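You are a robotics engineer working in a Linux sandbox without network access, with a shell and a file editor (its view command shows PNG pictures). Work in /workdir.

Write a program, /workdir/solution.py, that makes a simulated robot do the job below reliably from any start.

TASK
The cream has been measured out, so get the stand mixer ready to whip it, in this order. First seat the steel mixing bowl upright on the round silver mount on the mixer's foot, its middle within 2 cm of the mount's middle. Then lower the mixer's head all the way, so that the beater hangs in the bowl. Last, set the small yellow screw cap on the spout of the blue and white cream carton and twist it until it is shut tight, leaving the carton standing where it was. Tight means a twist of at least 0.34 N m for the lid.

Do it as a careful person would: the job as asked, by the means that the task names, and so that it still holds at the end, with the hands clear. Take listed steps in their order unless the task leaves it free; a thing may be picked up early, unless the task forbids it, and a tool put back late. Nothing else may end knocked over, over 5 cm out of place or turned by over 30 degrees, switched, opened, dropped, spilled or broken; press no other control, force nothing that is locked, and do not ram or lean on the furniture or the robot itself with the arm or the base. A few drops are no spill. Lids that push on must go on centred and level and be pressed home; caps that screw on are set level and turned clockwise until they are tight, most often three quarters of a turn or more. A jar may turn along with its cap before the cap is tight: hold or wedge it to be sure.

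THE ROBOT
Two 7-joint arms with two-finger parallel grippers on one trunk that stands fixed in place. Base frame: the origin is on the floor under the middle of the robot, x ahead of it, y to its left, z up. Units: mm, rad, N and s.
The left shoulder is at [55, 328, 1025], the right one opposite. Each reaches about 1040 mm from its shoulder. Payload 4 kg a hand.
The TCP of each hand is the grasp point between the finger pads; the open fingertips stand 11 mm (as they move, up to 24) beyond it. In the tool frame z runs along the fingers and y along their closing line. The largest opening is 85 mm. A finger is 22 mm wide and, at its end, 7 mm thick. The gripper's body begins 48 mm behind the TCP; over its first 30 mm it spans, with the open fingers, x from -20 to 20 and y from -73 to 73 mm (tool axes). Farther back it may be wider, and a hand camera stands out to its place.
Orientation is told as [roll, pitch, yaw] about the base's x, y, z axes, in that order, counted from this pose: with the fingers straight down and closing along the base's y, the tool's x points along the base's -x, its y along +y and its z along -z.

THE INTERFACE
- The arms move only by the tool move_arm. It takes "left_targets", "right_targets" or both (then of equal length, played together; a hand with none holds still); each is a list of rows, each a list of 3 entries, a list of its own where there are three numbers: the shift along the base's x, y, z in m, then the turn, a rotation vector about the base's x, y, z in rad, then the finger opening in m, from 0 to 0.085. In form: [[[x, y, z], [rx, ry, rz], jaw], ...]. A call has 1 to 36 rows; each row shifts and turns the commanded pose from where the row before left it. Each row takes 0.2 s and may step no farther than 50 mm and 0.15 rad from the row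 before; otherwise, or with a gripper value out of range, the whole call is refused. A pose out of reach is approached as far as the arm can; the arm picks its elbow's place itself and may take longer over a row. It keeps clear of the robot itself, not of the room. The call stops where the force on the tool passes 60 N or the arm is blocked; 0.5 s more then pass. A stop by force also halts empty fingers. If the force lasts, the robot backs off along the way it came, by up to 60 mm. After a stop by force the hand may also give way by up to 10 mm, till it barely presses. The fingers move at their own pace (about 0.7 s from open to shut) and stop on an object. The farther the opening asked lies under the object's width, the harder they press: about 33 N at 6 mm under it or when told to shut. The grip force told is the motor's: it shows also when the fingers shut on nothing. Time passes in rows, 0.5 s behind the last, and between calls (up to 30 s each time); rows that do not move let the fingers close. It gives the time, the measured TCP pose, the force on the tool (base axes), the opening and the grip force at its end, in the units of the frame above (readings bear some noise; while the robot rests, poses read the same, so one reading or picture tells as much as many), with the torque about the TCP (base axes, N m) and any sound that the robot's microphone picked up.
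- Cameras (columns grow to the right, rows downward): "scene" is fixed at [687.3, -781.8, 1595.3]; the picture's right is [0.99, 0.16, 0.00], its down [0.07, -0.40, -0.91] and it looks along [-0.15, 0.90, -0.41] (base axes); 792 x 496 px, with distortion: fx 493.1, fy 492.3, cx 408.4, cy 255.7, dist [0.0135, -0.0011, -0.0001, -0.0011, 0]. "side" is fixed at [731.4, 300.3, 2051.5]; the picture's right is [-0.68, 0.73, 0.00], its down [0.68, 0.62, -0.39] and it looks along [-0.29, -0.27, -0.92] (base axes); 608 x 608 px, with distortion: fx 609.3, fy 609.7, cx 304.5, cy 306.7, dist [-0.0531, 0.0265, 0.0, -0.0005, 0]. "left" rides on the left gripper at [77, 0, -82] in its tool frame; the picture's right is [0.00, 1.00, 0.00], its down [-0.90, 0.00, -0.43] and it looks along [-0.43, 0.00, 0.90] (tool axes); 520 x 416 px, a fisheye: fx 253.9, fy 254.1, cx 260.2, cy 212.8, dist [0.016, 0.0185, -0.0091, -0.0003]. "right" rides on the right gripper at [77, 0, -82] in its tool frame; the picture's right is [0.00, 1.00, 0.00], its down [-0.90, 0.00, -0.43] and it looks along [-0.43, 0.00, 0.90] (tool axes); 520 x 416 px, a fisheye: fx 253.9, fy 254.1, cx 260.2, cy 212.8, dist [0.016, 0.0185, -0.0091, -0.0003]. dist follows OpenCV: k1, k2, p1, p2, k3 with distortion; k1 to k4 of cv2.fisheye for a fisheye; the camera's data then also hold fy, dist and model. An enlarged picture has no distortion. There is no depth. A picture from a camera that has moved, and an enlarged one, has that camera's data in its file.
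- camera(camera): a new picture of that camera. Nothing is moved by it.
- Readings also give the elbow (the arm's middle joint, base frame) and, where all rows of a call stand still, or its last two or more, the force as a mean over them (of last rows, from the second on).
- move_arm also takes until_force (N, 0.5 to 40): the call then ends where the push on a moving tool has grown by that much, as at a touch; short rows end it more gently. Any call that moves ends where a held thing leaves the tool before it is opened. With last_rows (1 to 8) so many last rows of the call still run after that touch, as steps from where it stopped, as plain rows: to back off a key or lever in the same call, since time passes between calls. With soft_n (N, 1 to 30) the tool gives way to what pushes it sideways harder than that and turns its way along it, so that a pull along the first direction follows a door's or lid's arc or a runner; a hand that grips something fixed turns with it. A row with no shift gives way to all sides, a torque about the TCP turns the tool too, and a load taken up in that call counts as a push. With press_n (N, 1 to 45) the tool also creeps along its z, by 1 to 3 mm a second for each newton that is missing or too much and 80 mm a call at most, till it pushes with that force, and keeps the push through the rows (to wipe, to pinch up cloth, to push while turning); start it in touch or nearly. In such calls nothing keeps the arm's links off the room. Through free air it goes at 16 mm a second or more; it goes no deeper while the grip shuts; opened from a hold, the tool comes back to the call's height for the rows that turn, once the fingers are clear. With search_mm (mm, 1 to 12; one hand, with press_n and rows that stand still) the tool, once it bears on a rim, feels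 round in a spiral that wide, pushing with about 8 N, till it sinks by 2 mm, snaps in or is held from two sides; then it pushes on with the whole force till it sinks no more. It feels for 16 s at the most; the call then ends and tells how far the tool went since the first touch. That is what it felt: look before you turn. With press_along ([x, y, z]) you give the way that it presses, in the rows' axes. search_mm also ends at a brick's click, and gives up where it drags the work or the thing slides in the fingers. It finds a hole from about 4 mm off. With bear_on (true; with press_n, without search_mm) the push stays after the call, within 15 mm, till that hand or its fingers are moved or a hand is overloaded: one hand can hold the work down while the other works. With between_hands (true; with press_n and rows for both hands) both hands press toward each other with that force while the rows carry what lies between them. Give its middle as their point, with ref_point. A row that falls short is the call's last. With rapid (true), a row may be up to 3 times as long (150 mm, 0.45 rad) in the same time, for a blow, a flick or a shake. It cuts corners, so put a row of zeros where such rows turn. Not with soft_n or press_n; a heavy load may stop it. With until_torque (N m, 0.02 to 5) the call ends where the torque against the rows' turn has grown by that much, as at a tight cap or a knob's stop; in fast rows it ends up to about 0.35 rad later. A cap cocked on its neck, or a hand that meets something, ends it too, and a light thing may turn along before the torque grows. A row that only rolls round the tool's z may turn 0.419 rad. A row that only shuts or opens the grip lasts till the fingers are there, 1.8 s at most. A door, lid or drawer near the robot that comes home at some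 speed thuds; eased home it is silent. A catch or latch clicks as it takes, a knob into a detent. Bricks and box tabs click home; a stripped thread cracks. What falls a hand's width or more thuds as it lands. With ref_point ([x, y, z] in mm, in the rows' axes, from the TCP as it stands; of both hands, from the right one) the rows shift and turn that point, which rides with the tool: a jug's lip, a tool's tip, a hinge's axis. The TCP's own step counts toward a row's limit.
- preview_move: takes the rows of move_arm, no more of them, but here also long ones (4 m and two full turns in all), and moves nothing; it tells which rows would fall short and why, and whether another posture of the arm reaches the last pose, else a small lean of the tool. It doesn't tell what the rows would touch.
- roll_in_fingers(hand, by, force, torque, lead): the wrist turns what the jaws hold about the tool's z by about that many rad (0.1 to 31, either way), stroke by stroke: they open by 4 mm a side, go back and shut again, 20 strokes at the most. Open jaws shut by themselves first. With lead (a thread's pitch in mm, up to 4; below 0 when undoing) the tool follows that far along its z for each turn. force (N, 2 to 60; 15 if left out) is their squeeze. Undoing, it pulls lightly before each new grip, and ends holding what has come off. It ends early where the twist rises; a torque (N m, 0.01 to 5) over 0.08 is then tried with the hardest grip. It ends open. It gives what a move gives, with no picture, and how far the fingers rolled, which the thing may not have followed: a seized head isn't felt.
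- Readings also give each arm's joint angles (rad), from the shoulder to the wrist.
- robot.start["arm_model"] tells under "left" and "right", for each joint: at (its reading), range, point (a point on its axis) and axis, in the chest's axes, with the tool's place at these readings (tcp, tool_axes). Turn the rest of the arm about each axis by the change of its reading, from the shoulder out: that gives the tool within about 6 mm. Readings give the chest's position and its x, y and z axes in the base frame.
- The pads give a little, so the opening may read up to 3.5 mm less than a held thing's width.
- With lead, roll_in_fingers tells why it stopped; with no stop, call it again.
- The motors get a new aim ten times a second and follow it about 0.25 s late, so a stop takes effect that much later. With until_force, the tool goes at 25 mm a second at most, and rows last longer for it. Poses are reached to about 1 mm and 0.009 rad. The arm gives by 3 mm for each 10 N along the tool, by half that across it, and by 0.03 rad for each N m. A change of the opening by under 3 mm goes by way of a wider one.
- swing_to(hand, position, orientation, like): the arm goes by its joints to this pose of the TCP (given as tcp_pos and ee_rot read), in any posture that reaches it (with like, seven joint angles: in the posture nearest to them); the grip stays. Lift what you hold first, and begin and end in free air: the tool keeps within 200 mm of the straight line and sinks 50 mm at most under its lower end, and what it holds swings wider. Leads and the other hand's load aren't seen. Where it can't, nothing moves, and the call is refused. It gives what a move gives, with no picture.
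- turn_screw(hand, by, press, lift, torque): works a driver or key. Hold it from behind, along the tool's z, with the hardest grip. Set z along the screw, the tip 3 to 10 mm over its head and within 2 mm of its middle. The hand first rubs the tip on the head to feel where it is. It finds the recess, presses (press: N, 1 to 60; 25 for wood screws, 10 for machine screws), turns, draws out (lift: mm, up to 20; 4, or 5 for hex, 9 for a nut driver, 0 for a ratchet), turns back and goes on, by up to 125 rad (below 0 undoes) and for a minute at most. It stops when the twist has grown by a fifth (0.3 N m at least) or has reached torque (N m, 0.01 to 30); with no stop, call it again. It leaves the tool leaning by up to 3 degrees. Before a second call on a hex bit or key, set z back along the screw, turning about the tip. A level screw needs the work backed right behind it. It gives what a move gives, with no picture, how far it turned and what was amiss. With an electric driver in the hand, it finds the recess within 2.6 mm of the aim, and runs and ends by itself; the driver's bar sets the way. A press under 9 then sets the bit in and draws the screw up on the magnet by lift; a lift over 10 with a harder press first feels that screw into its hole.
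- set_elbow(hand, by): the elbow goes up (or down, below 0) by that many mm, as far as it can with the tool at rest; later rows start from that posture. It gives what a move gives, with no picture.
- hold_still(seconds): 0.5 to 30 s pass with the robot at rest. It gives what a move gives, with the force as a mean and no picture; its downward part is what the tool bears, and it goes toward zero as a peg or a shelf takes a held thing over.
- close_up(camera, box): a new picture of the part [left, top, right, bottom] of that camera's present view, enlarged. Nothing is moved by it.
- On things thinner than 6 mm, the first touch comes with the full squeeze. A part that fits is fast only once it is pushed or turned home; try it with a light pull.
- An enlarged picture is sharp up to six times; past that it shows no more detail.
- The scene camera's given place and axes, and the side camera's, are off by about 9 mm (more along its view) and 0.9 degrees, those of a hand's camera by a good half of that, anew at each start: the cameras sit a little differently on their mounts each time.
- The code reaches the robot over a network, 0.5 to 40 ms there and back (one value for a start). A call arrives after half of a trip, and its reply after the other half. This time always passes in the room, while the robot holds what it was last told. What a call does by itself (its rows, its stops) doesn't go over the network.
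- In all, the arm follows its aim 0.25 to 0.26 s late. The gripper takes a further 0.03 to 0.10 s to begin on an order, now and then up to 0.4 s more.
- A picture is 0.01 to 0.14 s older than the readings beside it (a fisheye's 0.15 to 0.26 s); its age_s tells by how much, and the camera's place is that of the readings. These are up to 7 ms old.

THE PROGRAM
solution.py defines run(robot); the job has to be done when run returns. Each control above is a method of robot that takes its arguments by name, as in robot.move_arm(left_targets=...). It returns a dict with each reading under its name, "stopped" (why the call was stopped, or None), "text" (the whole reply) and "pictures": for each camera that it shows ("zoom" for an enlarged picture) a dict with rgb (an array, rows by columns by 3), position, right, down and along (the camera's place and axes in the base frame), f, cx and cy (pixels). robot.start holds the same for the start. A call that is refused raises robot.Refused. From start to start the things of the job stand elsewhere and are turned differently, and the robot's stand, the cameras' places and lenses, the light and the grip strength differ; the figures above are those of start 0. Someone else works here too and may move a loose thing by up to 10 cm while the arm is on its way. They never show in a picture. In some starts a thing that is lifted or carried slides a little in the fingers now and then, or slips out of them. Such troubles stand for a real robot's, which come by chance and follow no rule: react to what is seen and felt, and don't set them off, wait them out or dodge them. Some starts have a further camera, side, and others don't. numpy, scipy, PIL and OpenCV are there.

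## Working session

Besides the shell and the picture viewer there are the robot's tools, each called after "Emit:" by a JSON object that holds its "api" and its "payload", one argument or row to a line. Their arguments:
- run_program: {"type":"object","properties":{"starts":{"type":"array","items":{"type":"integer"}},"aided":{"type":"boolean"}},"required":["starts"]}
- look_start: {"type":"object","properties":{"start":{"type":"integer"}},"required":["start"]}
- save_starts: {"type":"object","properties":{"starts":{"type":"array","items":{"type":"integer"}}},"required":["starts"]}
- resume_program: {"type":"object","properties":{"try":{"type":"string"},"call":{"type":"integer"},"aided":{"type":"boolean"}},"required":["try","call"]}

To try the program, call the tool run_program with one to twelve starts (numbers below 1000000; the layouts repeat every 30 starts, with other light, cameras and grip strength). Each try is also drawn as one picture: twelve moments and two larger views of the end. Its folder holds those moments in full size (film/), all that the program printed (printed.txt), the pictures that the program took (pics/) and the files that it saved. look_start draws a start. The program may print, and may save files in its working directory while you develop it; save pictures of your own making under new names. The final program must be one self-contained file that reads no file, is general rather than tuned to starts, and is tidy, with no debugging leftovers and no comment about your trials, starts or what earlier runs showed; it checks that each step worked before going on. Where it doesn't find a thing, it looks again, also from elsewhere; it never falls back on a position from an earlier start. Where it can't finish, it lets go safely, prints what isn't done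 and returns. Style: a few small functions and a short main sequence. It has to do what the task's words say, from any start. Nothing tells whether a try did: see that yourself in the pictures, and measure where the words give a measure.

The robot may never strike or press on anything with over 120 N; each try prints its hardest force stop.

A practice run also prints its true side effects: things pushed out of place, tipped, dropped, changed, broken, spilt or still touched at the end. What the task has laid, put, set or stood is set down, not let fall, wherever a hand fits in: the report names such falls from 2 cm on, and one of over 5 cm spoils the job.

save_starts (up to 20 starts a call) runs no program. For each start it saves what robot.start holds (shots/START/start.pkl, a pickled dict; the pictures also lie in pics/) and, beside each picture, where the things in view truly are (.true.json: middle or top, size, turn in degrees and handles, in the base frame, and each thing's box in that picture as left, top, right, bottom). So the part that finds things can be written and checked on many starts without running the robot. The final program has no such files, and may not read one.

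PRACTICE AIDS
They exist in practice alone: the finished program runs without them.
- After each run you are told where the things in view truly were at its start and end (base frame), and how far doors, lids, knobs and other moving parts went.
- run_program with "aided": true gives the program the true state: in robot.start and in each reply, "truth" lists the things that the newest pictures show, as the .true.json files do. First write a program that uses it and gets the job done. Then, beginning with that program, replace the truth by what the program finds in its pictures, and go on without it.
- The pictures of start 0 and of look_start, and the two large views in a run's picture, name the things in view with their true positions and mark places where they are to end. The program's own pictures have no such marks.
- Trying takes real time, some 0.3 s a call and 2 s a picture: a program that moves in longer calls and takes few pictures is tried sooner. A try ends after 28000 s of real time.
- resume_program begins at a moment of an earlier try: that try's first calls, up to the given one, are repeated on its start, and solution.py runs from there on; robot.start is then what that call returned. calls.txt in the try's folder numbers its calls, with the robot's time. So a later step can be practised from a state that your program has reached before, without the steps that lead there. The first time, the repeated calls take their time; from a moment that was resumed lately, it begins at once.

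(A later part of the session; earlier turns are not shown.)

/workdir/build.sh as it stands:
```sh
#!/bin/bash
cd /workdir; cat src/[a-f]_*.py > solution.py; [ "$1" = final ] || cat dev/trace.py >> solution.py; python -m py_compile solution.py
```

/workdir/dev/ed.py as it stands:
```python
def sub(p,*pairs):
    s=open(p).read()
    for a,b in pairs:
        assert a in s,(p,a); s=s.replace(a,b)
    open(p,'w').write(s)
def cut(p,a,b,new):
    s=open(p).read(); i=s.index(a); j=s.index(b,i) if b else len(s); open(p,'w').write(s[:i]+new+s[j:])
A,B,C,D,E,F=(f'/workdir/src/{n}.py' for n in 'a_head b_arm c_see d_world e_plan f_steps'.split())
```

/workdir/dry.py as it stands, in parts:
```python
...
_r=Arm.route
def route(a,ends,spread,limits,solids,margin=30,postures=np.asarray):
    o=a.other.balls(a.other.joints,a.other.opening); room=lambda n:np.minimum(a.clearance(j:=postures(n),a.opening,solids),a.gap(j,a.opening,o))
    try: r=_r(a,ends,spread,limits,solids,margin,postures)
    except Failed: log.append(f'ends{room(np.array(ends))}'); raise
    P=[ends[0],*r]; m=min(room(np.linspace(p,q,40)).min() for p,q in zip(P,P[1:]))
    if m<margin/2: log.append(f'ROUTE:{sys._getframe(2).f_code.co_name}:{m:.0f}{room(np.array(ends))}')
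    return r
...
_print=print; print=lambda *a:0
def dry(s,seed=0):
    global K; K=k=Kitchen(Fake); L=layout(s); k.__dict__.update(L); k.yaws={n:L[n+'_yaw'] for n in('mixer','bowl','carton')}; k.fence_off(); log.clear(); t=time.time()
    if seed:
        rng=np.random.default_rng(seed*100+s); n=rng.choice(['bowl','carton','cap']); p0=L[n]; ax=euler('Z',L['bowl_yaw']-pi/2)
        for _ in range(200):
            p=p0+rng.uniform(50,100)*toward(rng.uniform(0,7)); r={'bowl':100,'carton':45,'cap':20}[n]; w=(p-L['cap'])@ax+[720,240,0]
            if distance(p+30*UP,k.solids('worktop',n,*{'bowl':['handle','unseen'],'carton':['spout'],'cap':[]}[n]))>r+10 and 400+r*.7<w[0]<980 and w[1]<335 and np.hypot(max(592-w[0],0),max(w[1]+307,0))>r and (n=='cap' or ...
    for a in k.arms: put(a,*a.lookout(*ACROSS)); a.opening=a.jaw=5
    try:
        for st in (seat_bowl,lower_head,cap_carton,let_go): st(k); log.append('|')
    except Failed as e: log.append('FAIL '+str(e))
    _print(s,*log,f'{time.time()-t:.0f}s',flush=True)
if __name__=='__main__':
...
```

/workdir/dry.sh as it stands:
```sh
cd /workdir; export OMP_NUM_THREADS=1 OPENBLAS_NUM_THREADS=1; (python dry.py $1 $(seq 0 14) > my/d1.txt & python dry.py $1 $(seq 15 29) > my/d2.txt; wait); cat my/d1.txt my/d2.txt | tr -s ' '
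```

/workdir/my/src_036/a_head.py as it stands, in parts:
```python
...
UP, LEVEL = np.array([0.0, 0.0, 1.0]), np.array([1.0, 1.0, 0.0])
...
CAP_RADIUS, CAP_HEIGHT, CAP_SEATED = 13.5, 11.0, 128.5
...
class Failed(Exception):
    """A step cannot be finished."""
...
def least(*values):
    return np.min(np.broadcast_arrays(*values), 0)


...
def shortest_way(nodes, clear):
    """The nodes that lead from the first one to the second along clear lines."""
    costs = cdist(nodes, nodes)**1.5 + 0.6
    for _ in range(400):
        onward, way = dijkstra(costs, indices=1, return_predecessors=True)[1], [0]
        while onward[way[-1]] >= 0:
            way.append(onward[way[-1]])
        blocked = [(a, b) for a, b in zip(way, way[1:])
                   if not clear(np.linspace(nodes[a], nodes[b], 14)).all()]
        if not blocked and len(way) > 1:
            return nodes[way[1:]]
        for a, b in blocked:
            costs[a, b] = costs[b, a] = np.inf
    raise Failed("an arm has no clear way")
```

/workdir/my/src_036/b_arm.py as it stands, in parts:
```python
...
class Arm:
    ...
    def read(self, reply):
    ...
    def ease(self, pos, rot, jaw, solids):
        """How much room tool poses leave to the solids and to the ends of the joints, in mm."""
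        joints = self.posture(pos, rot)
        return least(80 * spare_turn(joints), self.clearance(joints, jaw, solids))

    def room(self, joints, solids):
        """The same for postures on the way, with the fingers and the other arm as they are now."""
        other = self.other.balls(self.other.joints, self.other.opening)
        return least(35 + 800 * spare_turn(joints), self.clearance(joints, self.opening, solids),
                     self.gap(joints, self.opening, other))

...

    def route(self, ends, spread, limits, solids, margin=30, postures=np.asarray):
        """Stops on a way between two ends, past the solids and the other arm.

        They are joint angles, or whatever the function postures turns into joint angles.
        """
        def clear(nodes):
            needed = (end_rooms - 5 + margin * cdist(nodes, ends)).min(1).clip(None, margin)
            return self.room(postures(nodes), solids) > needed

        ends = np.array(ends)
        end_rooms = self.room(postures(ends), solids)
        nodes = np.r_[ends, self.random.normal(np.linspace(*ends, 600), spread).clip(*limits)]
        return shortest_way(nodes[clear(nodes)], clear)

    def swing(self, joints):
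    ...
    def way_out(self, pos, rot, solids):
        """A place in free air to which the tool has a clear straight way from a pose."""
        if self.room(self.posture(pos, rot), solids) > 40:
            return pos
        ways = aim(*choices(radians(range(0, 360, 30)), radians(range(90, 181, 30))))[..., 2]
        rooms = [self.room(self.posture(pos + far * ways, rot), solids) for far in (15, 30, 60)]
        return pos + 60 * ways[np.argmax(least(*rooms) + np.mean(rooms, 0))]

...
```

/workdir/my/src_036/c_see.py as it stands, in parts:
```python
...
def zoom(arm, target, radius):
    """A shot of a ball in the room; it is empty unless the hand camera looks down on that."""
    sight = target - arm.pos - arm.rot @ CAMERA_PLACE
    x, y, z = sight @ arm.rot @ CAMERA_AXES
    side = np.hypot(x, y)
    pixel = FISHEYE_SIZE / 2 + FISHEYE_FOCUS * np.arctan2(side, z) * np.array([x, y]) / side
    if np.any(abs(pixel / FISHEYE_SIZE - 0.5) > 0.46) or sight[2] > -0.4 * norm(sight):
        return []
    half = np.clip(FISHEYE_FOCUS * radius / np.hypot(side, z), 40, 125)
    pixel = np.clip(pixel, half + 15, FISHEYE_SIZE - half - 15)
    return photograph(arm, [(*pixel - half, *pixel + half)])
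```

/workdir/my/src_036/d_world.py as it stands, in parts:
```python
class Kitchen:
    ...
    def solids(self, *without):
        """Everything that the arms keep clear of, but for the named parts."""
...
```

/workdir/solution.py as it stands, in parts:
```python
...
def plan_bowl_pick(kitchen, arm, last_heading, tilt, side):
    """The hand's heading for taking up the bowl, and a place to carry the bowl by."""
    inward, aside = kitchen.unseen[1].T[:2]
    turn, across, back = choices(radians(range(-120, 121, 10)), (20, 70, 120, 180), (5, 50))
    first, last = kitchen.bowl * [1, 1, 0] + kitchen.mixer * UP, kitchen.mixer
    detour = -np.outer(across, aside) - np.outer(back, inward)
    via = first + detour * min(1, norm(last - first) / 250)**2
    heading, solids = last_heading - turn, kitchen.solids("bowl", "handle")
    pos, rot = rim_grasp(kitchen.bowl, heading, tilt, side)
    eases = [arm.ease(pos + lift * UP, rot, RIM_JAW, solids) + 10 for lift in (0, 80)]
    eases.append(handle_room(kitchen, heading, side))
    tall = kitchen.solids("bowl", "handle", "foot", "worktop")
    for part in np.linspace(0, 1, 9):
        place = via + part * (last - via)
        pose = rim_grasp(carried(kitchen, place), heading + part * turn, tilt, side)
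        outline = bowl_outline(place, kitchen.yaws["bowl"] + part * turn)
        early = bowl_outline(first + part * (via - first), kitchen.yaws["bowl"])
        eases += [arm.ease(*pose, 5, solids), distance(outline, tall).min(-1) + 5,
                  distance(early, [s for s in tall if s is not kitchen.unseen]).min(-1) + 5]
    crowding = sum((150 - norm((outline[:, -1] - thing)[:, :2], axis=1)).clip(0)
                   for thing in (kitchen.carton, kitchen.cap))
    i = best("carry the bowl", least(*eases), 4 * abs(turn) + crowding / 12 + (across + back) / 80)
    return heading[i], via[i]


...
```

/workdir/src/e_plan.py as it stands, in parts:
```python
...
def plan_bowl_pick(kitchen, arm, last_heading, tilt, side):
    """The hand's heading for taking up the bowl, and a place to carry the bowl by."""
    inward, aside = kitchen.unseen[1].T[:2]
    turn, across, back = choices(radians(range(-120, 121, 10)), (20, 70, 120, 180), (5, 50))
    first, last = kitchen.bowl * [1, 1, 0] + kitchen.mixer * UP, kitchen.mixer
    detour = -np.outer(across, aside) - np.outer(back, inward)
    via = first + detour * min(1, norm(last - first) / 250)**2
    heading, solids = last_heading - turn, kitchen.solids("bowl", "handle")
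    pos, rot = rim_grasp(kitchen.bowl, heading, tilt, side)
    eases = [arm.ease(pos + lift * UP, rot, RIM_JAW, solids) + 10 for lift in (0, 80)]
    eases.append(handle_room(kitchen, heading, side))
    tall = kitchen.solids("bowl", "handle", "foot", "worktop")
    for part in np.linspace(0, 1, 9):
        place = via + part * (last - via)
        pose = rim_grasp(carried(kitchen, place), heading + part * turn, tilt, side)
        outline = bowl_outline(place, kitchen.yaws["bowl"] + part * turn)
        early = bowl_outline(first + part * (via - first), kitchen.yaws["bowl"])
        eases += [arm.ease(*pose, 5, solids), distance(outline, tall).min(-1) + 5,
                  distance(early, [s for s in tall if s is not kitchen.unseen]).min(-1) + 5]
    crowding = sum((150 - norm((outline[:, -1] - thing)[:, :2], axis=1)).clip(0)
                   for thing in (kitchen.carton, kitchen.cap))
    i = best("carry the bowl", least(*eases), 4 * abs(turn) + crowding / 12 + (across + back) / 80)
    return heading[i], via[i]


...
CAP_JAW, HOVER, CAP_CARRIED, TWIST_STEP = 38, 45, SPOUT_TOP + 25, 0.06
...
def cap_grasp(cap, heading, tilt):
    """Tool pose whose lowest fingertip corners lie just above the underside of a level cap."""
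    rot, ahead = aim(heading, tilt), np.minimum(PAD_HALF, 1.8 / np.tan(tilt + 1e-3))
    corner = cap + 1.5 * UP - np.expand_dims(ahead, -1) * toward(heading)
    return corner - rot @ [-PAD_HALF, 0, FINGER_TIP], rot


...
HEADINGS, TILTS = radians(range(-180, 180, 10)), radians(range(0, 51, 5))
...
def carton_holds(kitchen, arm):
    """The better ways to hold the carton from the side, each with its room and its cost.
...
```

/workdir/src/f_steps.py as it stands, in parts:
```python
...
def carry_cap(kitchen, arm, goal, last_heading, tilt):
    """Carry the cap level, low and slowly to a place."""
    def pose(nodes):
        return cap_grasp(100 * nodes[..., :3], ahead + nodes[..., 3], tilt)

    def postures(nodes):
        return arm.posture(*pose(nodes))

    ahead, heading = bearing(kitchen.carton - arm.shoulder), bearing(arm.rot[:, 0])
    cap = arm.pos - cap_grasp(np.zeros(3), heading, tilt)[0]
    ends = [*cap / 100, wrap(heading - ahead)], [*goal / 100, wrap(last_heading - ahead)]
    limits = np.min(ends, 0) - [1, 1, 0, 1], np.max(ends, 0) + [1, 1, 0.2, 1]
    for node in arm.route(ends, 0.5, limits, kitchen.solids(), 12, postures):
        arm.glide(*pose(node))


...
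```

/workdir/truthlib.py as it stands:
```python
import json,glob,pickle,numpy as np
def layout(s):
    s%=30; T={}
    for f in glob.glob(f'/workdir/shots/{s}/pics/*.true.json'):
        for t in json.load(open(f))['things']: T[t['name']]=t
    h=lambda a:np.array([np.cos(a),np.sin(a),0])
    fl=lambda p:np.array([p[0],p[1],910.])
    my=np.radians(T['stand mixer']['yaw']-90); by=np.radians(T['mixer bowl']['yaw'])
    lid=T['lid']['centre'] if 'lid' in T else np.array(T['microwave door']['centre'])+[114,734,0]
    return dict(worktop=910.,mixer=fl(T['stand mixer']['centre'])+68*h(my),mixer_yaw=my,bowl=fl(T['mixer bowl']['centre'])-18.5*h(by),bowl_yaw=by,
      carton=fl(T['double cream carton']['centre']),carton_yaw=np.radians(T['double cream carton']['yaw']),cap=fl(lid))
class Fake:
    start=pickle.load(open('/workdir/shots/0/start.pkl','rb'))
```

```bash
cd /workdir && sed -n 9,75p runs/040_start314/trace.txt | cut -c1-250
```

```text
   calibrate 909.9 [-5.   8.5  2.9 -1.9 -1.2 -1.2] [ 5.   0.2 -1.5 -0.9  1.1 -1.3]
   see mixer  0.92 [618.  -80.  909.9] 0 err[-2.  0.] true z1022.0 yaw-90.0 tilt0
   see foot  0.83 [618.  -80.  909.9] -180 
   see bowl  0.85 [ 516.  -342.   909.9] 0 err[ 1.  -0.5] true z985.0 yaw90.0 tilt0
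   see bowl  0.38 [ 502.  -310.   934.9] 0 err[-13.   31.5] true z985.0 yaw90.0 tilt0
   see bowl  0.27 [ 492.  -298.   950.9] 0 err[-23.   43.5] true z985.0 yaw90.0 tilt0
   see handle  0.72 [ 514.  -346.   909.9] 90 
   see carton  0.87 [516.   96.  909.9] 20 err[1. 0.] true z976.0 yaw-158.0 tilt0
   see carton  0.49 [515.6  95.6 909.9] 22 err[ 0.6 -0.4] true z976.0 yaw-158.0 tilt0
   see cap  0.54 [716.  140.  909.9] 0 
   see cap  0.22 [716.  140.4 909.9] 0 
   see bowl r 0.59 [ 514.  -342.   909.9] 0 err[-1.  -0.5] true z985.0 yaw90.0 tilt0
   see carton l 0.87 [515.6  95.6 909.9] 20 err[ 0.6 -0.4] true z976.0 yaw-158.0 tilt0
   see carton l 0.46 [515.2  96.  909.9] 22 err[0.2 0. ] true z976.0 yaw-158.0 tilt0
   best seat the bowl ease 14
   plan_bowl_release [48. 46.] 1.0
   best carry the bowl ease 18
   plan_bowl_pick -32.0 [ 518.  -271.9  909.9]
#43 71.3 r pinch_bowl/grip [ 353.5 -235.6 1421. ] F[0.3 0.5 0.1] T[-0.01, 0.0, -0.02] o30.2 g0.1
#44 73.5 r pinch_bowl/travel/swing [ 387.7 -328.1 1292. ] F[ 0.4  0.5 -1.6] T[0.0, -0.01, -0.05] o30.2 g0.1 [-0.291, -0.26, 0.023, 1.435, -0.34, 1.511, 0.412]
#45 75.6 r pinch_bowl/travel/swing [ 393.8 -419.1 1205.1] F[ 0.   0.8 -0.8] T[0.0, 0.0, 0.02] o30.2 g0.1 [-0.134, -0.284, 0.005, 1.716, 0.147, 1.204, -0.07]
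#46 77.8 r pinch_bowl/travel/swing [ 425.9 -443.2 1166.3] F[-0.3  0.7  0.3] T[0.02, 0.0, 0.01] o30.2 g0.0 [-0.028, -0.246, -0.005, 1.888, 0.429, 0.972, -0.56]
#47 79.9 r pinch_bowl/travel/swing [ 461.5 -425.6 1134.1] F[-0.5  0.7  0.4] T[-0.01, -0.02, 0.01] o30.2 g0.2 [0.07, -0.208, -0.023, 2.058, 0.7, 0.738, -1.051]
   see bowl r 0.72 [ 516.  -342.   909.9] 0 err[ 1.  -0.5] true z985.0 yaw90.0 tilt0
#50 83.7 r pinch_bowl/glide/move [ 463.  -425.5 1088.6] F[-1.1 -0.1  0.4] T[0.0, 0.01, -0.02] o30.2 g0.1
#51 86.4 r pinch_bowl/glide/move [ 463.8 -426.5 1043.3] F[ 0.2 -0.3 -0.5] T[0.01, 0.03, -0.02] o30.2 g0.0
#52 87.9 r pinch_bowl/grip [ 464.8 -425.6 1044.2] F[1.4 0.5 0.9] T[0.18, -0.04, -0.04] o6.9 g38.0
#53 90.5 r carry_bowl/glide/move [ 463.1 -427.  1084.4] F[ 0.3 -0.3 -7.6] T[-0.63, 0.35, -0.01] o7.3 g37.6
#54 91.6 r carry_bowl/glide/move [ 464.3 -426.5 1083.8] F[ 0.5 -1.2 -7.7] T[-0.6, 0.34, -0.01] o7.3 g37.8
#55 95.5 r carry_bowl/glide/move [ 465.3 -356.2 1108.4] F[ 0.2  0.6 -7. ] T[-0.63, 0.37, -0.01] o7.3 g37.8
#56 98.3 r carry_bowl/glide/move [ 502.5 -333.2 1125.1] F[-0.7 -0.4 -7.7] T[-0.68, 0.21, 0.0] o7.3 g38.1
#57 101.8 r carry_bowl/glide/move [ 542.8 -307.3 1125.8] F[ 0.   0.4 -6.6] T[-0.73, 0.03, 0.04] o7.3 g38.6
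#58 104.8 r carry_bowl/glide/move [ 582.4 -272.1 1124.8] F[-0.6 -0.4 -7.5] T[-0.74, -0.13, -0.04] o7.3 g37.7
#59 107.8 r carry_bowl/glide/move [ 620.8 -235.8 1124.8] F[ 0.4  0.  -7.7] T[-0.65, -0.24, -0.01] o7.3 g37.6
#60 111.8 r carry_bowl/glide/move [ 657.  -194.  1124.2] F[ 0.3 -0.5 -6.9] T[-0.62, -0.38, -0.01] o7.3 g37.7
#61 115.1 r carry_bowl/glide/move [ 691.9 -146.8 1125.9] F[-0.3  0.  -7.3] T[-0.46, -0.51, 0.0] o7.3 g37.8
#62 117.3 r set_bowl_down/touch_down/move [ 691.4 -147.8 1111.7] F[-0.4  0.  -8.4] T[-0.48, -0.53, 0.03] o6.9 g37.6 stopped in row 9 (right hand): the force on the tool changed by as much as was asked; the commanded pose now lies on the row's line, a
#63 119.2 r set_bowl_down [ 686.5 -136.8 1116.9] F[-0.3  0.  -8.2] T[-0.51, -0.49, -0.03] o6.9 g37.3
#64 123.8 r set_bowl_down [ 695.7 -148.9 1090.7] F[ 1.2 -2.6  3.3] T[-0.28, 0.16, 0.05] o5.5 g36.7
#65 126.3 r leave_bowl/grip [ 694.3 -148.3 1090.2] F[ 0.  -0.5  0.1] T[-0.02, 0.04, 0.02] o30.0 g0.0
#66 128.8 r leave_bowl/glide/move [ 694.2 -146.9 1124.8] F[ 0.3 -0.8  0.9] T[-0.01, 0.01, 0.0] o30.0 g0.1
#67 132.2 r leave_bowl/park/travel [ 721.1 -192.  1155.1] F[ 0.2  0.3 -0.1] T[-0.02, 0.02, 0.02] o30.0 g0.0
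#68 135.2 r leave_bowl/park/travel [ 352.9 -235.2 1421.1] F[-0.4  0.   0.1] T[0.03, 0.03, 0.01] o30.0 g0.1 [-0.478, -0.244, 0.021, 1.164, -0.841, 1.81, 0.909]
   see bowl r 0.66 [633.9 -72.7 950.9] 0 err[ 0.2 -0.6] true z1026.0 yaw164.0 tilt0
   best seat the bowl ease 11
   plan_bowl_release [-30.  46.] -1.0
#71 137.6 r pinch_bowl/grip [ 352.9 -235.  1421.2] F[ 0.1  0.9 -0.5] T[-0.03, -0.01, -0.02] o30.0 g0.1
#72 140.8 r pinch_bowl/travel/swing [ 421.3 -167.3 1354.5] F[ 1.   0.1 -0.1] T[-0.01, 0.03, 0.01] o30.0 g0.1 [0.272, 0.077, 0.124, 0.857, -0.353, 1.857, 0.14]
#73 143.5 r pinch_bowl/travel/swing [ 453.1   89.5 1303.2] F[0.  0.1 0.8] T[0.03, -0.01, 0.02] o30.0 g0.1 [0.951, 0.456, 0.133, 0.511, 0.082, 1.738, -0.487]
#74 145.4 r pinch_bowl/travel/swing [ 554.2   65.5 1225.4] F[ 0.2 -0.7  0.2] T[0.02, 0.04, -0.03] o30.0 g0.0 [0.92, 0.642, 0.073, 0.511, 0.426, 1.682, -0.89]
#75 147.3 r pinch_bowl/travel/swing [ 637.9   39.1 1164.4] F[ 0.2  0.1 -0.5] T[-0.02, 0.0, 0.02] o30.0 g0.0 [0.902, 0.824, 0.033, 0.525, 0.766, 1.609, -1.299]
#76 150.7 r pinch_bowl/travel/glide [ 683.9   13.4 1132.6] F[-0.1  0.2 -0.7] T[-0.02, -0.01, -0.01] o30.0 g0.0
#77 151.8 r pinch_bowl/glide/move [ 683.2   12.1 1130.8] F[-0.3  0.7 -0.1] T[-0.02, 0.01, 0.0] o30.0 g0.2
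#78 154.6 r pinch_bowl/glide/move [ 684.3   14.  1085. ] F[-0.2 -0.1 -0.3] T[0.03, 0.0, 0.0] o30.0 g0.0
#79 156.1 r pinch_bowl/grip [ 684.2   12.9 1085.7] F[ 0.3 -2.3  2.6] T[-0.19, 0.12, 0.12] o6.6 g38.2
#80 158.7 r move [ 671.6    7.9 1086.4] F[3.1 3.4 6.4] T[0.02, 0.3, 0.07] o6.5 g37.7
#81 160.8 r leave_bowl/grip [ 671.7    8.  1086.2] F[ 0.6  0.3 -0.2] T[0.02, 0.0, 0.01] o30.0 g0.1
#82 163.5 r leave_bowl/glide/move [ 669.5    6.4 1127.6] F[-0.4 -0.2  0.2] T[0.01, -0.01, 0.0] o30.0 g0.1
#83 166.9 r leave_bowl/park/travel [ 644.4   50.7 1158.6] F[0.4 0.9 0.4] T[0.01, -0.02, -0.02] o30.0 g0.1
#84 169.9 r leave_bowl/park/travel [ 576.5   70.  1237.2] F[-0.3 -0.7  0.4] T[-0.01, 0.0, 0.0] o30.0 g0.1 [0.86, 0.646, 0.042, 0.468, 0.384, 1.635, -0.688]
#85 172.3 r leave_bowl/park/travel [ 477.6   86.9 1343.8] F[-0.4 -0.6 -0.9] T[0.0, -0.01, 0.0] o30.0 g0.1 [0.806, 0.405, 0.03, 0.518, 0.003, 1.625, -0.106]
#86 175.1 r leave_bowl/park/travel [ 389.3 -170.4 1393.1] F[-0.3 -0.5 -0.6] T[0.02, 0.01, -0.02] o30.0 g0.1 [0.162, 0.021, 0.079, 0.813, -0.463, 1.913, 0.461]
#87 177.2 r leave_bowl/park/travel [ 353.1 -235.  1421.1] F[-0.5 -0.6 -0.2] T[0.02, -0.04, -0.04] o30.0 g0.1 [-0.476, -0.237, 0.017, 1.155, -0.84, 1.815, 0.908]
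   see bowl r 0.72 [621.9 -72.7 950.9] 0 err[-0.8 -0.3] true z1026.0 yaw163.0 tilt0
   see bowl r 0.71 [621.9 -72.7 950.9] 0 err[-0.8 -0.3] true z1026.0 yaw163.0 tilt0
   best lower the head ease 38
   plan_head left [-0.2  0.6 -1.6]
```

View /workdir/runs/040_start314/film.png

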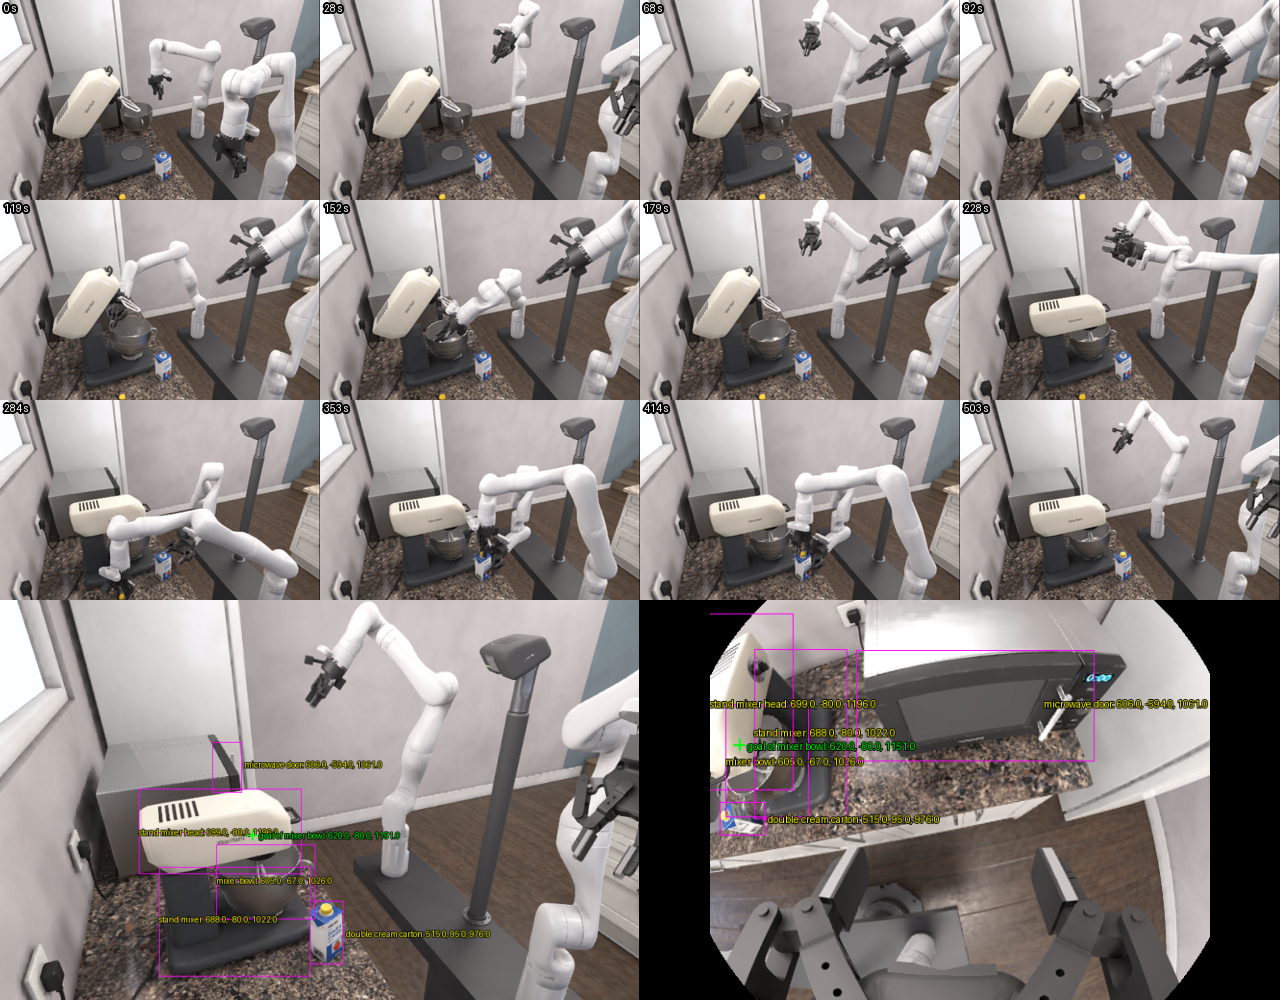

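```bash
cd /workdir && python - <<'EOF'
exec(open('dev/ed.py').read())
sub(A,("""    costs = cdist(nodes, nodes)**1.5 + 0.6
""","""    lengths = cdist(nodes, nodes)
    costs, samples = lengths**1.5 + 0.6, (lengths / 0.05).astype(int) + 5
"""),("np.linspace(nodes[a], nodes[b], 14)","np.linspace(nodes[a], nodes[b], samples[a, b])"))
sub(B,("solids, margin=30, postures","solids, margin=40, postures"),("35 + 800 * spare_turn","45 + 800 * spare_turn"),("solids) > 40:\n            return pos","solids) > 45:\n            return pos"))
EOF
sed -i 's/def route(a,ends,spread,limits,solids,margin=30/def route(a,ends,spread,limits,solids,margin=40/; s/np.linspace(p,q,40)/np.linspace(p,q,150)/' dry.py; time bash dry.sh 0
```

```text
0 seat14 [48 46]+1 carr18 | lowe38 r0,0.6 | scre12 l-20[10 40 70]h[ 6 82]60 a-29 | | 5s
15 seat14 [48 46]+1 carr18 | lowe39 l0,0.6 | scre12 l-90[ 5 -120 60]h[ 6 82]60 a0 | | 6s
16 seat14 [30 46]-1 carr21 | lowe41 l-80,0.0 | scre12 l-60[ 10 -50 100]h[72 82]60 a-3 | | 6s
17 seat14 [42 46]-1 carr21 | lowe38 l-90,0.0 | scre12 l40[ 5 70 80]h[30 82]60 a-15 | | 6s
18 seat14 [54 46]+1 carr18 | lowe35 r-10,0.6 | scre12 l-30[10 50 70]h[12 82]60 a-5 | | 7s
19 seat14 [48 46]+1 carr18 | lowe39 l0,0.6 | scre12 l40[ 5 70 80]h[30 82]60 a12 ROUTE:cap_carton:18[55. 20.] | ROUTE:park:19[20. 55.] | 7s
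20 seat14 [48 46]+1 carr18 | lowe39 l0,0.6 | scre12 r10[35 80 60]h[-90 82]60 a-3 | | 6s
21 seat14 [48 46]+1 carr18 | lowe33 l10,0.6 | scre12 r20[45 80 60]h[-84 82]60 a-10 | | 7s
22 seat14 [48 46]+1 carr18 | lowe39 l0,0.6 | scre6 l40[25 30 60]h[ 0 82]60 a0 ROUTE:take_cap:19[55. 19.] | | 4s
23 seat14 [48 46]+1 carr18 | lowe28 l-20,0.6 | scre11 l10[20 30 70]h[-6 82]60 a-25 | | 4s
24 seat14 [48 46]+1 carr18 | lowe35 r-10,0.6 | scre12 l20[30 10 40]h[ 0 82]60 a-7 | | 4s
25 seat14 [48 46]+1 carr18 | lowe39 l0,0.6 | scre2 l60[20 30 60]h[ 0 82]60 a-10 ROUTE:take_cap:17[55. 17.] ROUTE:fetch_cap:5[ 5. 31.] | | 4s
26 seat14 [42 46]-1 carr21 | lowe24 l-90,0.0 | scre12 l-40[ 5 60 80]h[18 82]60 a-16 | | 6s
27 seat14 [48 46]+1 carr18 | lowe39 l0,0.6 | scre12 l60[ 5 90 80]h[54 82]60 a-6 | | 5s
28 seat14 [-66 46]+1 carr15 | lowe31 l-90,0.0 | scre12 l-60[ 10 -60 100]h[60 82]60 a-10 | | 6s
29 seat13 [-60 46]+1 carr18 | lowe38 l-90,0.0 | scre12 l0[ 5 80 80]h[42 82]60 a-5 | | 5sTraceback (most recent call last):
  File "<string>", line 284, in travel
  File "/workdir/dry.py", line 33, in route
    try: r=_r(a,ends,spread,limits,solids,margin,postures)
           ~~^^^^^^^^^^^^^^^^^^^^^^^^^^^^^^^^^^^^^^^^^^^^^
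  File "<string>", line 262, in route
  File "<string>", line 119, in shortest_way
Failed: an arm has no clear way

During handling of the above exception, another exception occurred:

Traceback (most recent call last):
  File "/workdir/dry.py", line 58, in <module>
    for s in (map(int,sys.argv[2:]) if sys.argv[2:] else range(30)): dry(s,int(sys.argv[1]))
                                                                     ~~~^^^^^^^^^^^^^^^^^^^^
  File "/workdir/dry.py", line 54, in dry
    for st in (seat_bowl,lower_head,cap_carton,let_go): st(k); log.append('|')
                                                        ~~^^^
  File "<string>", line 1099, in cap_carton
  File "<string>", line 288, in travel
AttributeError: type object 'Fake' has no attribute 'Refused'

real	1m23.060s
user	1m37.661s
sys	0m1.531s
```

```bash
cd /workdir && python - <<'EOF'
exec(open('dev/ed.py').read())
sub(A,('''along clear lines."""''','''along clear lines, if there are any."""'''),
("""        if not blocked and len(way) > 1:
            return nodes[way[1:]]
""","""        if not blocked:
            return list(nodes[way[1:]])
"""),("""    raise Failed("an arm has no clear way")
""","""    return []
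"""))
sub(B,("solids, margin=40, postures","solids, margins=(45, 35, 25), postures"),
("""        nodes = np.r_[ends, self.random.normal(np.linspace(*ends, 600), spread).clip(*limits)]
        return shortest_way(nodes[clear(nodes)], clear)
""","""        for margin in margins:
            nodes = np.r_[ends, self.random.normal(np.linspace(*ends, 600), spread).clip(*limits)]
            way = shortest_way(nodes[clear(nodes)], clear)
            if way:
                return way
        raise Failed(f"the {self.name} arm has no clear way")
"""),("45 + 800 * spare_turn","50 + 800 * spare_turn"))
sub(F,("kitchen.solids(), 12, postures","kitchen.solids(), (12, 8), postures"))
EOF
python - <<'EOF'
s=open('/workdir/dry.py').read()
s=s.replace("margin=40,","margin=(45,35,25),").replace("if m<margin/2:","if m<min(margin[0]-3,room(np.array(ends)).min()-6):").replace("log=[];","Fake.Refused=KeyError; log=[];")
open('/workdir/dry.py','w').write(s)
EOF
awk 'length>100' src/*.py; time bash dry.sh 0
```

```text
0 seat14 [48 46]+1 carr18 | lowe38 r0,0.6 | scre12 l-20[10 40 70]h[ 6 82]60 a-29 | | 5s
1 seat14 [90 46]+1 carr21 | lowe9 l0,0.3 | scre9 l-20[ 10 -20 70]h[108 82]60 a19 | | 21s
2 seat14 [48 46]+1 carr18 | lowe38 l-10,0.6 | scre12 l20[30 10 50]h[-18 82]60 a-26 | | 4s
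3 seat14 [48 46]+1 carr18 | lowe38 r0,0.6 | scre12 r20[40 90 70]h[-84 82]60 a-7 | | 7s
4 seat14 [48 46]+1 carr18 | lowe39 l0,0.6 | scre1 l0[25 30 60]h[ 6 82]60 a-1 | | 4s
5 seat14 [54 46]+1 carr21 | lowe36 r-10,0.6 | scre12 l80[ 5 80 80]h[42 82]60 a1 | | 9s
6 seat14 [48 46]+1 carr18 | lowe31 r0,0.6 | scre12 l10[10 40 80]h[ 0 82]60 a-24 | | 5s
7 seat14 [48 46]+1 carr18 | lowe35 r-10,0.6 | scre-2 l0[30 30 40]h[30 82]60 a24 | | 5s
8 seat14 [48 46]+1 carr21 | lowe30 l0,0.6 | scre6 l-60[15 30 70]h[-6 82]60 a-6 | | 5s
9 seat14 [48 46]+1 carr18 | lowe39 l0,0.6 | scre12 l60[10 60 70]h[24 82]60 a-8 | | 5s
10 seat14 [48 46]+1 carr18 | lowe39 l0,0.6 | scre10 r20[ 30 100 80]h[-90 82]60 a-1 | | 6s
11 seat14 [48 46]+1 carr18 | lowe33 r0,0.6 | scre-0 l-150[10 60 70]h[24 82]60 a-13 | | 6s
12 seat14 [48 46]+1 carr18 | lowe28 l-20,0.6 | scre12 l10[20 60 60]h[30 82]60 a-3 | | 4s
13 seat14 [48 46]+1 carr18 | lowe33 l0,0.6 | scre12 l-40[ 10 -50 100]h[72 82]60 a5 | | 7s
14 seat14 [48 46]+1 carr18 | lowe38 l-10,0.6 | scre5 l40[ 5 60 80]h[24 82]60 a-2 | | 6s
15 seat14 [48 46]+1 carr18 | lowe39 l0,0.6 | scre12 l-90[ 5 -120 60]h[ 6 82]60 a0 | | 6s
16 seat14 [30 46]-1 carr21 | lowe41 l-80,0.0 | scre12 l-60[ 10 -50 100]h[72 82]60 a-3 | | 6s
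17 seat14 [42 46]-1 carr21 | lowe38 l-90,0.0 | scre12 l40[ 5 70 80]h[30 82]60 a-15 | | 6s
18 seat14 [54 46]+1 carr18 | lowe35 r-10,0.6 | scre12 l-30[10 50 70]h[12 82]60 a-5 | | 7s
19 seat14 [48 46]+1 carr18 | lowe39 l0,0.6 | scre12 l40[ 5 70 80]h[30 82]60 a12 | | 7s
20 seat14 [48 46]+1 carr18 | lowe39 l0,0.6 | scre12 r10[35 80 60]h[-90 82]60 a-3 | | 7s
21 seat14 [48 46]+1 carr18 | lowe33 l10,0.6 | scre12 r20[45 80 60]h[-84 82]60 a-10 | | 7s
22 seat14 [48 46]+1 carr18 | lowe39 l0,0.6 | scre6 l40[25 30 60]h[ 0 82]60 a0 | | 4s
23 seat14 [48 46]+1 carr18 | lowe28 l-20,0.6 | scre11 l10[20 30 70]h[-6 82]60 a-25 | | 5s
24 seat14 [48 46]+1 carr18 | lowe35 r-10,0.6 | scre12 l20[30 10 40]h[ 0 82]60 a-7 | | 4s
25 seat14 [48 46]+1 carr18 | lowe39 l0,0.6 | scre2 l60[20 30 60]h[ 0 82]60 a-10 | | 4s
26 seat14 [42 46]-1 carr21 | lowe24 l-90,0.0 | scre12 l-40[ 5 60 80]h[18 82]60 a-16 | | 6s
27 seat14 [48 46]+1 carr18 | lowe39 l0,0.6 | scre12 l60[ 5 90 80]h[54 82]60 a-6 | | 5s
28 seat14 [-66 46]+1 carr15 | lowe31 l-90,0.0 | scre12 l-60[ 10 -60 100]h[60 82]60 a-10 | | 6s
29 seat13 [-60 46]+1 carr18 | lowe38 l-90,0.0 | scre12 l0[ 5 80 80]h[42 82]60 a-5 | | 5s
real	1m38.108s
user	3m0.775s
sys	0m2.752s
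```

```bash
cd /workdir && (bash dry.sh 1; bash dry.sh 2) | grep -E "FAIL|ROUTE|GAP|REACH" | cut -c1-220; ./build.sh final; grep -c "" solution.py; tail -5 solution.py
```

```text
2 carton[73. -3.] seat14 [48 46]+1 carr18 | lowe38 l-10,0.6 | FAIL there is no room to screw on the cap 2s
7 bowl[-38. 37.] seat14 [48 46]+1 carr18 | lowe35 r-10,0.6 | FAIL there is no room to screw on the cap 2s
7 bowl[-38. -70.] seat14 [48 46]+1 carr18 | lowe35 r-10,0.6 | scre-5 l0[25 20 40]h[30 70]40 a24 gap4 GAP4 gap4 gap1 | | 5s
25 cap[54. 47.] seat14 [48 46]+1 carr18 | lowe39 l0,0.6 | FAIL there is no room to screw on the cap 3s
1147
        if not attempt(step, kitchen, troubles):
            print("Not done:", ", ".join(list(steps)[done:]))
            return
    if not attempt(let_go, kitchen, troubles):
        print("Not done: taking the hands away")
```

```bash
cd /workdir && cat > dev/why.py <<'EOF'
import sys; A=sys.argv[1:]; sys.argv=['x']
exec(open('/workdir/dry.py').read().split("if __name__")[0])
for a in A:
    s,seed=map(int,a.split(','))
    dry(s,seed); k=K
    _print(' mixer',k.mixer,D(k.yaws['mixer']),'bowl yaw',D(k.yaws['bowl']),'carton',k.carton,D(k.yaws['carton']),'cap',k.cap)
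    for arm in k.arms:
        for nm,cap,wo in (('spout',k.carton+CAP_SEATED*UP,('carton','spout')),('cap',k.cap,())):
            pos,rot=cap_grasp(cap,*np.meshgrid(HEADINGS,TILTS)); lo,hi=arm.ease(np.array([pos,pos+HOVER*UP]),rot,CAP_JAW,k.solids('worktop',*wo)); e=least(lo,hi+8)
            if nm=='spout': e=np.min([np.roll(e,i,1) for i in range(5)],0)
            _print('  ',arm.name,nm,e.max(1),D(HEADINGS[e.argmax(1)]))
        _print('  holds',arm.other.name,[(*D(h[:2]).tolist(),int(h[2]),int(e)) for h,e,c in carton_holds(k,arm.other)][:30:3])
EOF
PYTHONPATH=$PYTHONPATH:. python dev/why.py 2,1 7,1 25,2 7,0
```

```text
2 carton[73. -3.] seat14 [48 46]+1 carr18 | lowe38 l-10,0.6 | FAIL there is no room to screw on the cap 3s
 mixer [620. -80. 910.] -180 bowl yaw 140 carton [874. 115. 910.] -134 cap [720. 140. 910.]
   left spout [-20. -20. -20. -20. -20. -20. -20. -20.  -3.  31.  47.] [-180 -180 -180 -180 -140 -110 -100 -100   10   10    0]
   left cap [-12.  31.  47.  57.  65.  69.  73.  74.  77.  79.  79.] [-180  -30  -40  -40  -50  -60  -60  -60  -70  -70  -70]
  holds right [(-12, 82, 60, 2)]
   right spout [-62. -56. -54. -51. -48. -46. -39. -32. -26. -20. -20.] [-130   40   30   10   10    0    0    0    0    0    0]
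   right cap [-20. -20. -20. -20. -12.   9.  34.  38.  40.  42.  47.] [-180  -60  -60  -60   30   20   10    0    0  -10  -10]
  holds left [(-42, 58, 40, 26), (-36, 58, 40, 22), (-30, 58, 40, 17), (-42, 82, 60, 13), (-36, 70, 40, 13), (-48, 70, 60, 33), (-30, 82, 60, 13), (-48, 70, 40, 13), (-18, 58, 60, 21), (-24, 70, 40, 11)]
7 bowl[-38.  37.] seat14 [48 46]+1 carr18 | lowe35 r-10,0.6 | FAIL there is no room to screw on the cap 2s
 mixer [670. -80. 910.] -180 bowl yaw 110 carton [802. 227. 910.] 144 cap [770. 140. 910.]
   left spout [-20. -20. -20. -20. -12.  14.  38.  55.  68.  79.  84.] [-180 -180 -180 -180   10   10   10   10   10   10   10]
   left cap [-20. -20.   9.  20.  24.  26.  29.  31.  27.  29.  31.] [-180 -180    0   10   10   10   10   10    0    0    0]
  holds right [(36, 58, 60, 0)]
   right spout [-20. -20. -20. -20. -20. -20. -20. -20. -20. -20. -20.] [-180 -180 -180 -160 -140  -70  -60  -50  -40  -40  -40]
   right cap [-20. -20. -20. -20. -20. -20.   2.  23.  26.  29.  31.] [ 60  10 -40 -40 -40 -40  20  10   0   0   0]
  holds left [(-36, 58, 60, 46), (-30, 70, 60, 33), (-24, 58, 60, 46), (-36, 82, 60, 13), (-30, 70, 40, 13), (-18, 58, 40, 26), (-18, 82, 60, 13), (-42, 70, 60, 33), (-12, 58, 40, 26), (-42, 70, 40, 13)]
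25 cap[54. 47.] seat14 [48 46]+1 carr18 | lowe39 l0,0.6 | FAIL there is no room to screw on the cap 3s
 mixer [620. -30. 910.] -180 bowl yaw 130 carton [713. 249. 910.] 170 cap [774. 237. 910.]
   left spout [-20. -12.  21.  39.  54.  67.  78.  85.  76.  67.  61.] [-180  -30   10   10   10   10   10   10  -10  -10  -20]
   left cap [-20. -12. -15. -18. -23. -26. -25. -25. -23. -23. -24.] [-160   30  -50  -60  -60  100  100  100 -110  120  120]
  holds right [(0, 58, 40, 26), (6, 58, 60, 40), (6, 70, 60, 33), (-6, 70, 40, 13), (6, 70, 40, 13), (12, 70, 40, 13), (18, 58, 40, 16), (18, 82, 60, 13), (-6, 58, 60, 0), (6, 82, 40, -6)]
   right spout [-20. -20. -20. -20. -20. -20. -20. -20. -20. -20. -20.] [-180 -180 -130  -10  -20  -30  -50  -40  -40  -20  -20]
   right cap [-27. -22. -20. -20. -20. -20. -20. -20. -20. -20. -20.] [-180   20  -10  -30  -30  -30  -30  -40  -40  -40  -40]
  holds left [(-6, 70, 60, 15), (0, 58, 40, 26), (-12, 58, 60, 30), (-6, 70, 40, 13), (-84, 58, 40, 21), (6, 70, 60, 19), (-84, 70, 40, 13), (12, 70, 60, 24), (-78, 58, 40, 26), (12, 82, 60, 13)]
7 seat14 [48 46]+1 carr18 | lowe35 r-10,0.6 | scre-2 l0[30 30 40]h[30 82]60 a24 | | 5s
 mixer [670. -80. 910.] -180 bowl yaw 140 carton [802. 227. 910.] 144 cap [ 802.  227. 1036.]
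   left spout [-20. -20. -20. -20. -12.  14.  38.  55.  68.  79.  84.] [-180 -180 -180 -180   10   10   10   10   10   10   10]
   left cap [-20. -20. -20. -20. -12.   3.   3.   3.   3.   3.   3.] [-180 -180 -180 -180  -30   20    0  -40  -10  -30  -10]
  holds right [(36, 58, 60, 9), (30, 70, 60, -1), (30, 58, 60, -1)]
   right spout [-20. -20. -20. -20. -20. -20. -20. -20. -20. -20. -20.] [-180 -180 -180 -160 -140  -30  -60  -50  -40  -40  -40]
   right cap [-20. -20. -20. -20. -20. -20. -20. -20. -20. -20.  -6.] [-180 -180 -180 -180 -180 -110 -100  -90  -80  -80   40]
  holds left [(-36, 70, 60, 33), (-30, 58, 60, 46), (-24, 58, 60, 46), (-36, 82, 60, 13), (-30, 70, 40, 13), (-18, 58, 40, 26), (-18, 82, 60, 13), (-42, 58, 40, 26), (-12, 70, 60, 25), (-42, 70, 40, 13)]
```

```bash
cd /workdir && sed -i 's/crowding = sum((150 - norm/crowding = sum((220 - norm/' src/e_plan.py && sed -i "s/    _print(s,\*log,f'{time.time()-t:.0f}s'/    _print(s,*log,'hy',D(k.yaws['bowl']),f'{time.time()-t:.0f}s'/" dry.py && bash dry.sh 0 && (bash dry.sh 1; bash dry.sh 3) | grep -E "FAIL|ROUTE|GAP|REACH" | cut -c1-220
```

```text
0 seat14 [48 46]+1 carr18 | lowe38 r0,0.6 | scre12 l-20[10 40 70]h[ 6 82]60 a-29 | | hy 150 5s
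1 seat14 [90 46]+1 carr21 | lowe9 l0,0.3 | scre9 l-20[ 10 -20 70]h[108 82]60 a19 | | hy 185 22s
2 seat14 [48 46]+1 carr18 | lowe38 l-10,0.6 | scre12 l20[30 10 50]h[-18 82]60 a-26 | | hy 140 4s
3 seat14 [48 46]+1 carr18 | lowe38 r0,0.6 | scre12 l-50[ 10 -50 110]h[78 82]60 a11 | | hy 190 8s
4 seat14 [48 46]+1 carr18 | lowe39 l0,0.6 | scre1 l0[25 30 60]h[ 6 82]60 a-1 | | hy 130 4s
5 seat14 [54 46]+1 carr21 | lowe36 r-10,0.6 | scre12 l90[ 5 90 80]h[54 82]60 a-11 | | hy 180 6s
6 seat14 [48 46]+1 carr18 | lowe31 r0,0.6 | scre12 l10[10 40 80]h[ 0 82]60 a-24 | | hy 160 5s
7 seat14 [48 46]+1 carr18 | lowe35 r-10,0.6 | scre-2 l0[30 30 40]h[30 82]60 a24 | | hy 140 5s
8 seat14 [48 46]+1 carr21 | lowe30 l0,0.6 | scre6 l-60[15 30 70]h[-6 82]60 a-6 | | hy 170 5s
9 seat14 [48 46]+1 carr18 | lowe39 l0,0.6 | scre12 l60[10 60 70]h[24 82]60 a-8 | | hy 130 5s
10 seat14 [48 46]+1 carr18 | lowe39 l0,0.6 | scre10 r20[ 30 100 80]h[-90 82]60 a-1 | | hy 160 6s
11 seat14 [48 46]+1 carr18 | lowe33 r0,0.6 | scre-0 l-150[10 60 70]h[24 82]60 a-13 | | hy 190 7s
12 seat14 [48 46]+1 carr18 | lowe28 l-20,0.6 | scre12 l10[20 60 60]h[30 82]60 a-3 | | hy 140 5s
13 seat14 [48 46]+1 carr18 | lowe33 l0,0.6 | scre11 l-40[ 10 -50 100]h[72 82]60 a5 | | hy 150 7s
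14 seat14 [48 46]+1 carr18 | lowe38 l-10,0.6 | scre5 l40[ 5 60 80]h[24 82]60 a-2 | | hy 200 6s
15 seat14 [48 46]+1 carr18 | lowe39 l0,0.6 | scre12 l-90[ 5 -120 60]h[ 6 82]60 a0 | | hy 130 7s
16 seat14 [30 46]-1 carr21 | lowe41 l-80,0.0 | scre12 l-60[ 10 -50 100]h[72 82]60 a-3 | | hy 40 6s
17 seat14 [42 46]-1 carr21 | lowe38 l-90,0.0 | scre12 l40[ 5 70 80]h[30 82]60 a-15 | | hy 40 7s
18 seat14 [54 46]+1 carr18 | lowe35 r-10,0.6 | scre12 l-30[10 50 70]h[12 82]60 a-5 | | hy 210 7s
19 seat14 [48 46]+1 carr18 | lowe39 l0,0.6 | scre12 l40[ 5 70 80]h[30 82]60 a12 | | hy 160 6s
20 seat14 [48 46]+1 carr18 | lowe39 l0,0.6 | scre12 r10[35 80 60]h[-90 82]60 a-3 | | hy 160 7s
21 seat14 [48 46]+1 carr18 | lowe33 l10,0.6 | scre10 l-50[ 10 -50 110]h[78 82]60 a8 | | hy 200 11s
22 seat14 [48 46]+1 carr18 | lowe39 l0,0.6 | scre6 l40[25 30 60]h[ 0 82]60 a0 | | hy 130 4s
23 seat14 [48 46]+1 carr18 | lowe28 l-20,0.6 | scre11 l10[20 30 70]h[-6 82]60 a-25 | | hy 150 5s
24 seat14 [48 46]+1 carr18 | lowe35 r-10,0.6 | scre12 l20[30 10 40]h[ 0 82]60 a-7 | | hy 140 4s
25 seat14 [48 46]+1 carr18 | lowe39 l0,0.6 | scre2 l60[20 30 60]h[ 0 82]60 a-10 | | hy 130 4s
26 seat14 [42 46]-1 carr21 | lowe24 l-90,0.0 | scre12 l-40[ 5 60 80]h[18 82]60 a-16 | | hy 30 7s
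27 seat14 [48 46]+1 carr18 | lowe39 l0,0.6 | scre12 l60[ 5 90 80]h[54 82]60 a-6 | | hy 140 6s
28 seat14 [-66 46]+1 carr15 | lowe31 l-90,0.0 | scre12 l-60[ 10 -60 100]h[60 82]60 a-10 | | hy 50 7s
29 seat13 [-60 46]+1 carr18 | lowe38 l-90,0.0 | scre12 l0[ 5 80 80]h[42 82]60 a-5 | | hy 50 5s
2 carton[73. -3.] seat14 [48 46]+1 carr18 | lowe38 l-10,0.6 | FAIL there is no room to screw on the cap hy 140 3s
24 carton[89. 21.] seat14 [48 46]+1 carr18 | lowe35 r-10,0.6 | scre-5 l-80[45 20 40]h[18 82]60 a-25 gap4 GAP4 gap4 GAP4 gap4 gap2 | | hy 140 5s
```

```bash
cd /workdir && python - <<'EOF'
exec(open('dev/ed.py').read())
sub(E,("sum((220 - norm","sum((room - norm"),("for thing in (kitchen.carton, kitchen.cap))","for thing, room in ((kitchen.carton, 150), (kitchen.cap, 220)))"))
EOF
bash dry.sh 0 | cut -d'|' -f3,5 | tr '\n' ';'; echo; (bash dry.sh 1; bash dry.sh 2) | grep -E "FAIL|ROUTE|GAP|REACH" | cut -c1-220; ./build.sh final; awk 'length>100' solution.py; cp solution.py my/final_041.py
```

```text
 scre12 l-20[10 40 70]h[ 6 82]60 a-29 | hy 130 5s; scre9 l-20[ 10 -20 70]h[108 82]60 a19 | hy 175 22s; scre12 l20[30 10 50]h[-18 82]60 a-26 | hy 140 4s; scre12 r20[40 90 70]h[-84 82]60 a-7 | hy 160 7s; scre1 l0[25 30 60]h[ 6 82]60 a-1 | hy 130 5s; scre12 l80[ 5 80 80]h[42 82]60 a1 | hy 140 10s; scre12 l10[10 40 80]h[ 0 82]60 a-24 | hy 130 5s; scre-2 l0[30 30 40]h[30 82]60 a24 | hy 140 5s; scre6 l-60[15 30 70]h[-6 82]60 a-6 | hy 150 5s; scre12 l60[10 60 70]h[24 82]60 a-8 | hy 130 5s; scre10 r20[ 30 100 80]h[-90 82]60 a-1 | hy 130 7s; scre-0 l-150[10 60 70]h[24 82]60 a-13 | hy 190 7s; scre12 l10[20 60 60]h[30 82]60 a-3 | hy 130 5s; scre12 l-40[ 10 -50 100]h[72 82]60 a5 | hy 130 7s; scre5 l40[ 5 60 80]h[24 82]60 a-2 | hy 170 7s; scre12 l-90[ 5 -120 60]h[ 6 82]60 a0 | hy 130 7s; scre12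 l-60[ 10 -50 100]h[72 82]60 a-3 | hy 40 6s; scre12 l40[ 5 70 80]h[30 82]60 a-15 | hy 40 7s; scre12 l-30[10 50 70]h[12 82]60 a-5 | hy 210 7s; scre12 l40[ 5 70 80]h[30 82]60 a12 | hy 140 7s; scre12 r10[35 80 60]h[-90 82]60 a-3 | hy 130 8s; scre12 r20[45 80 60]h[-84 82]60 a-10 | hy 170 8s; scre6 l40[25 30 60]h[ 0 82]60 a0 | hy 130 4s; scre11 l10[20 30 70]h[-6 82]60 a-25 | hy 130 5s; scre12 l20[30 10 40]h[ 0 82]60 a-7 | hy 140 4s; scre2 l60[20 30 60]h[ 0 82]60 a-10 | hy 130 4s; scre12 l-40[ 5 60 80]h[18 82]60 a-16 | hy 30 7s; scre12 l60[ 5 90 80]h[54 82]60 a-6 | hy 130 6s; scre12 l-60[ 10 -60 100]h[60 82]60 a-10 | hy 50 7s; scre12 l0[ 5 80 80]h[42 82]60 a-5 | hy 50 5s;
2 carton[73. -3.] seat14 [48 46]+1 carr18 | lowe38 l-10,0.6 | FAIL there is no room to screw on the cap hy 140 3s
25 cap[54. 47.] seat14 [48 46]+1 carr18 | lowe39 l0,0.6 | FAIL there is no room to screw on the cap hy 130 3s
```

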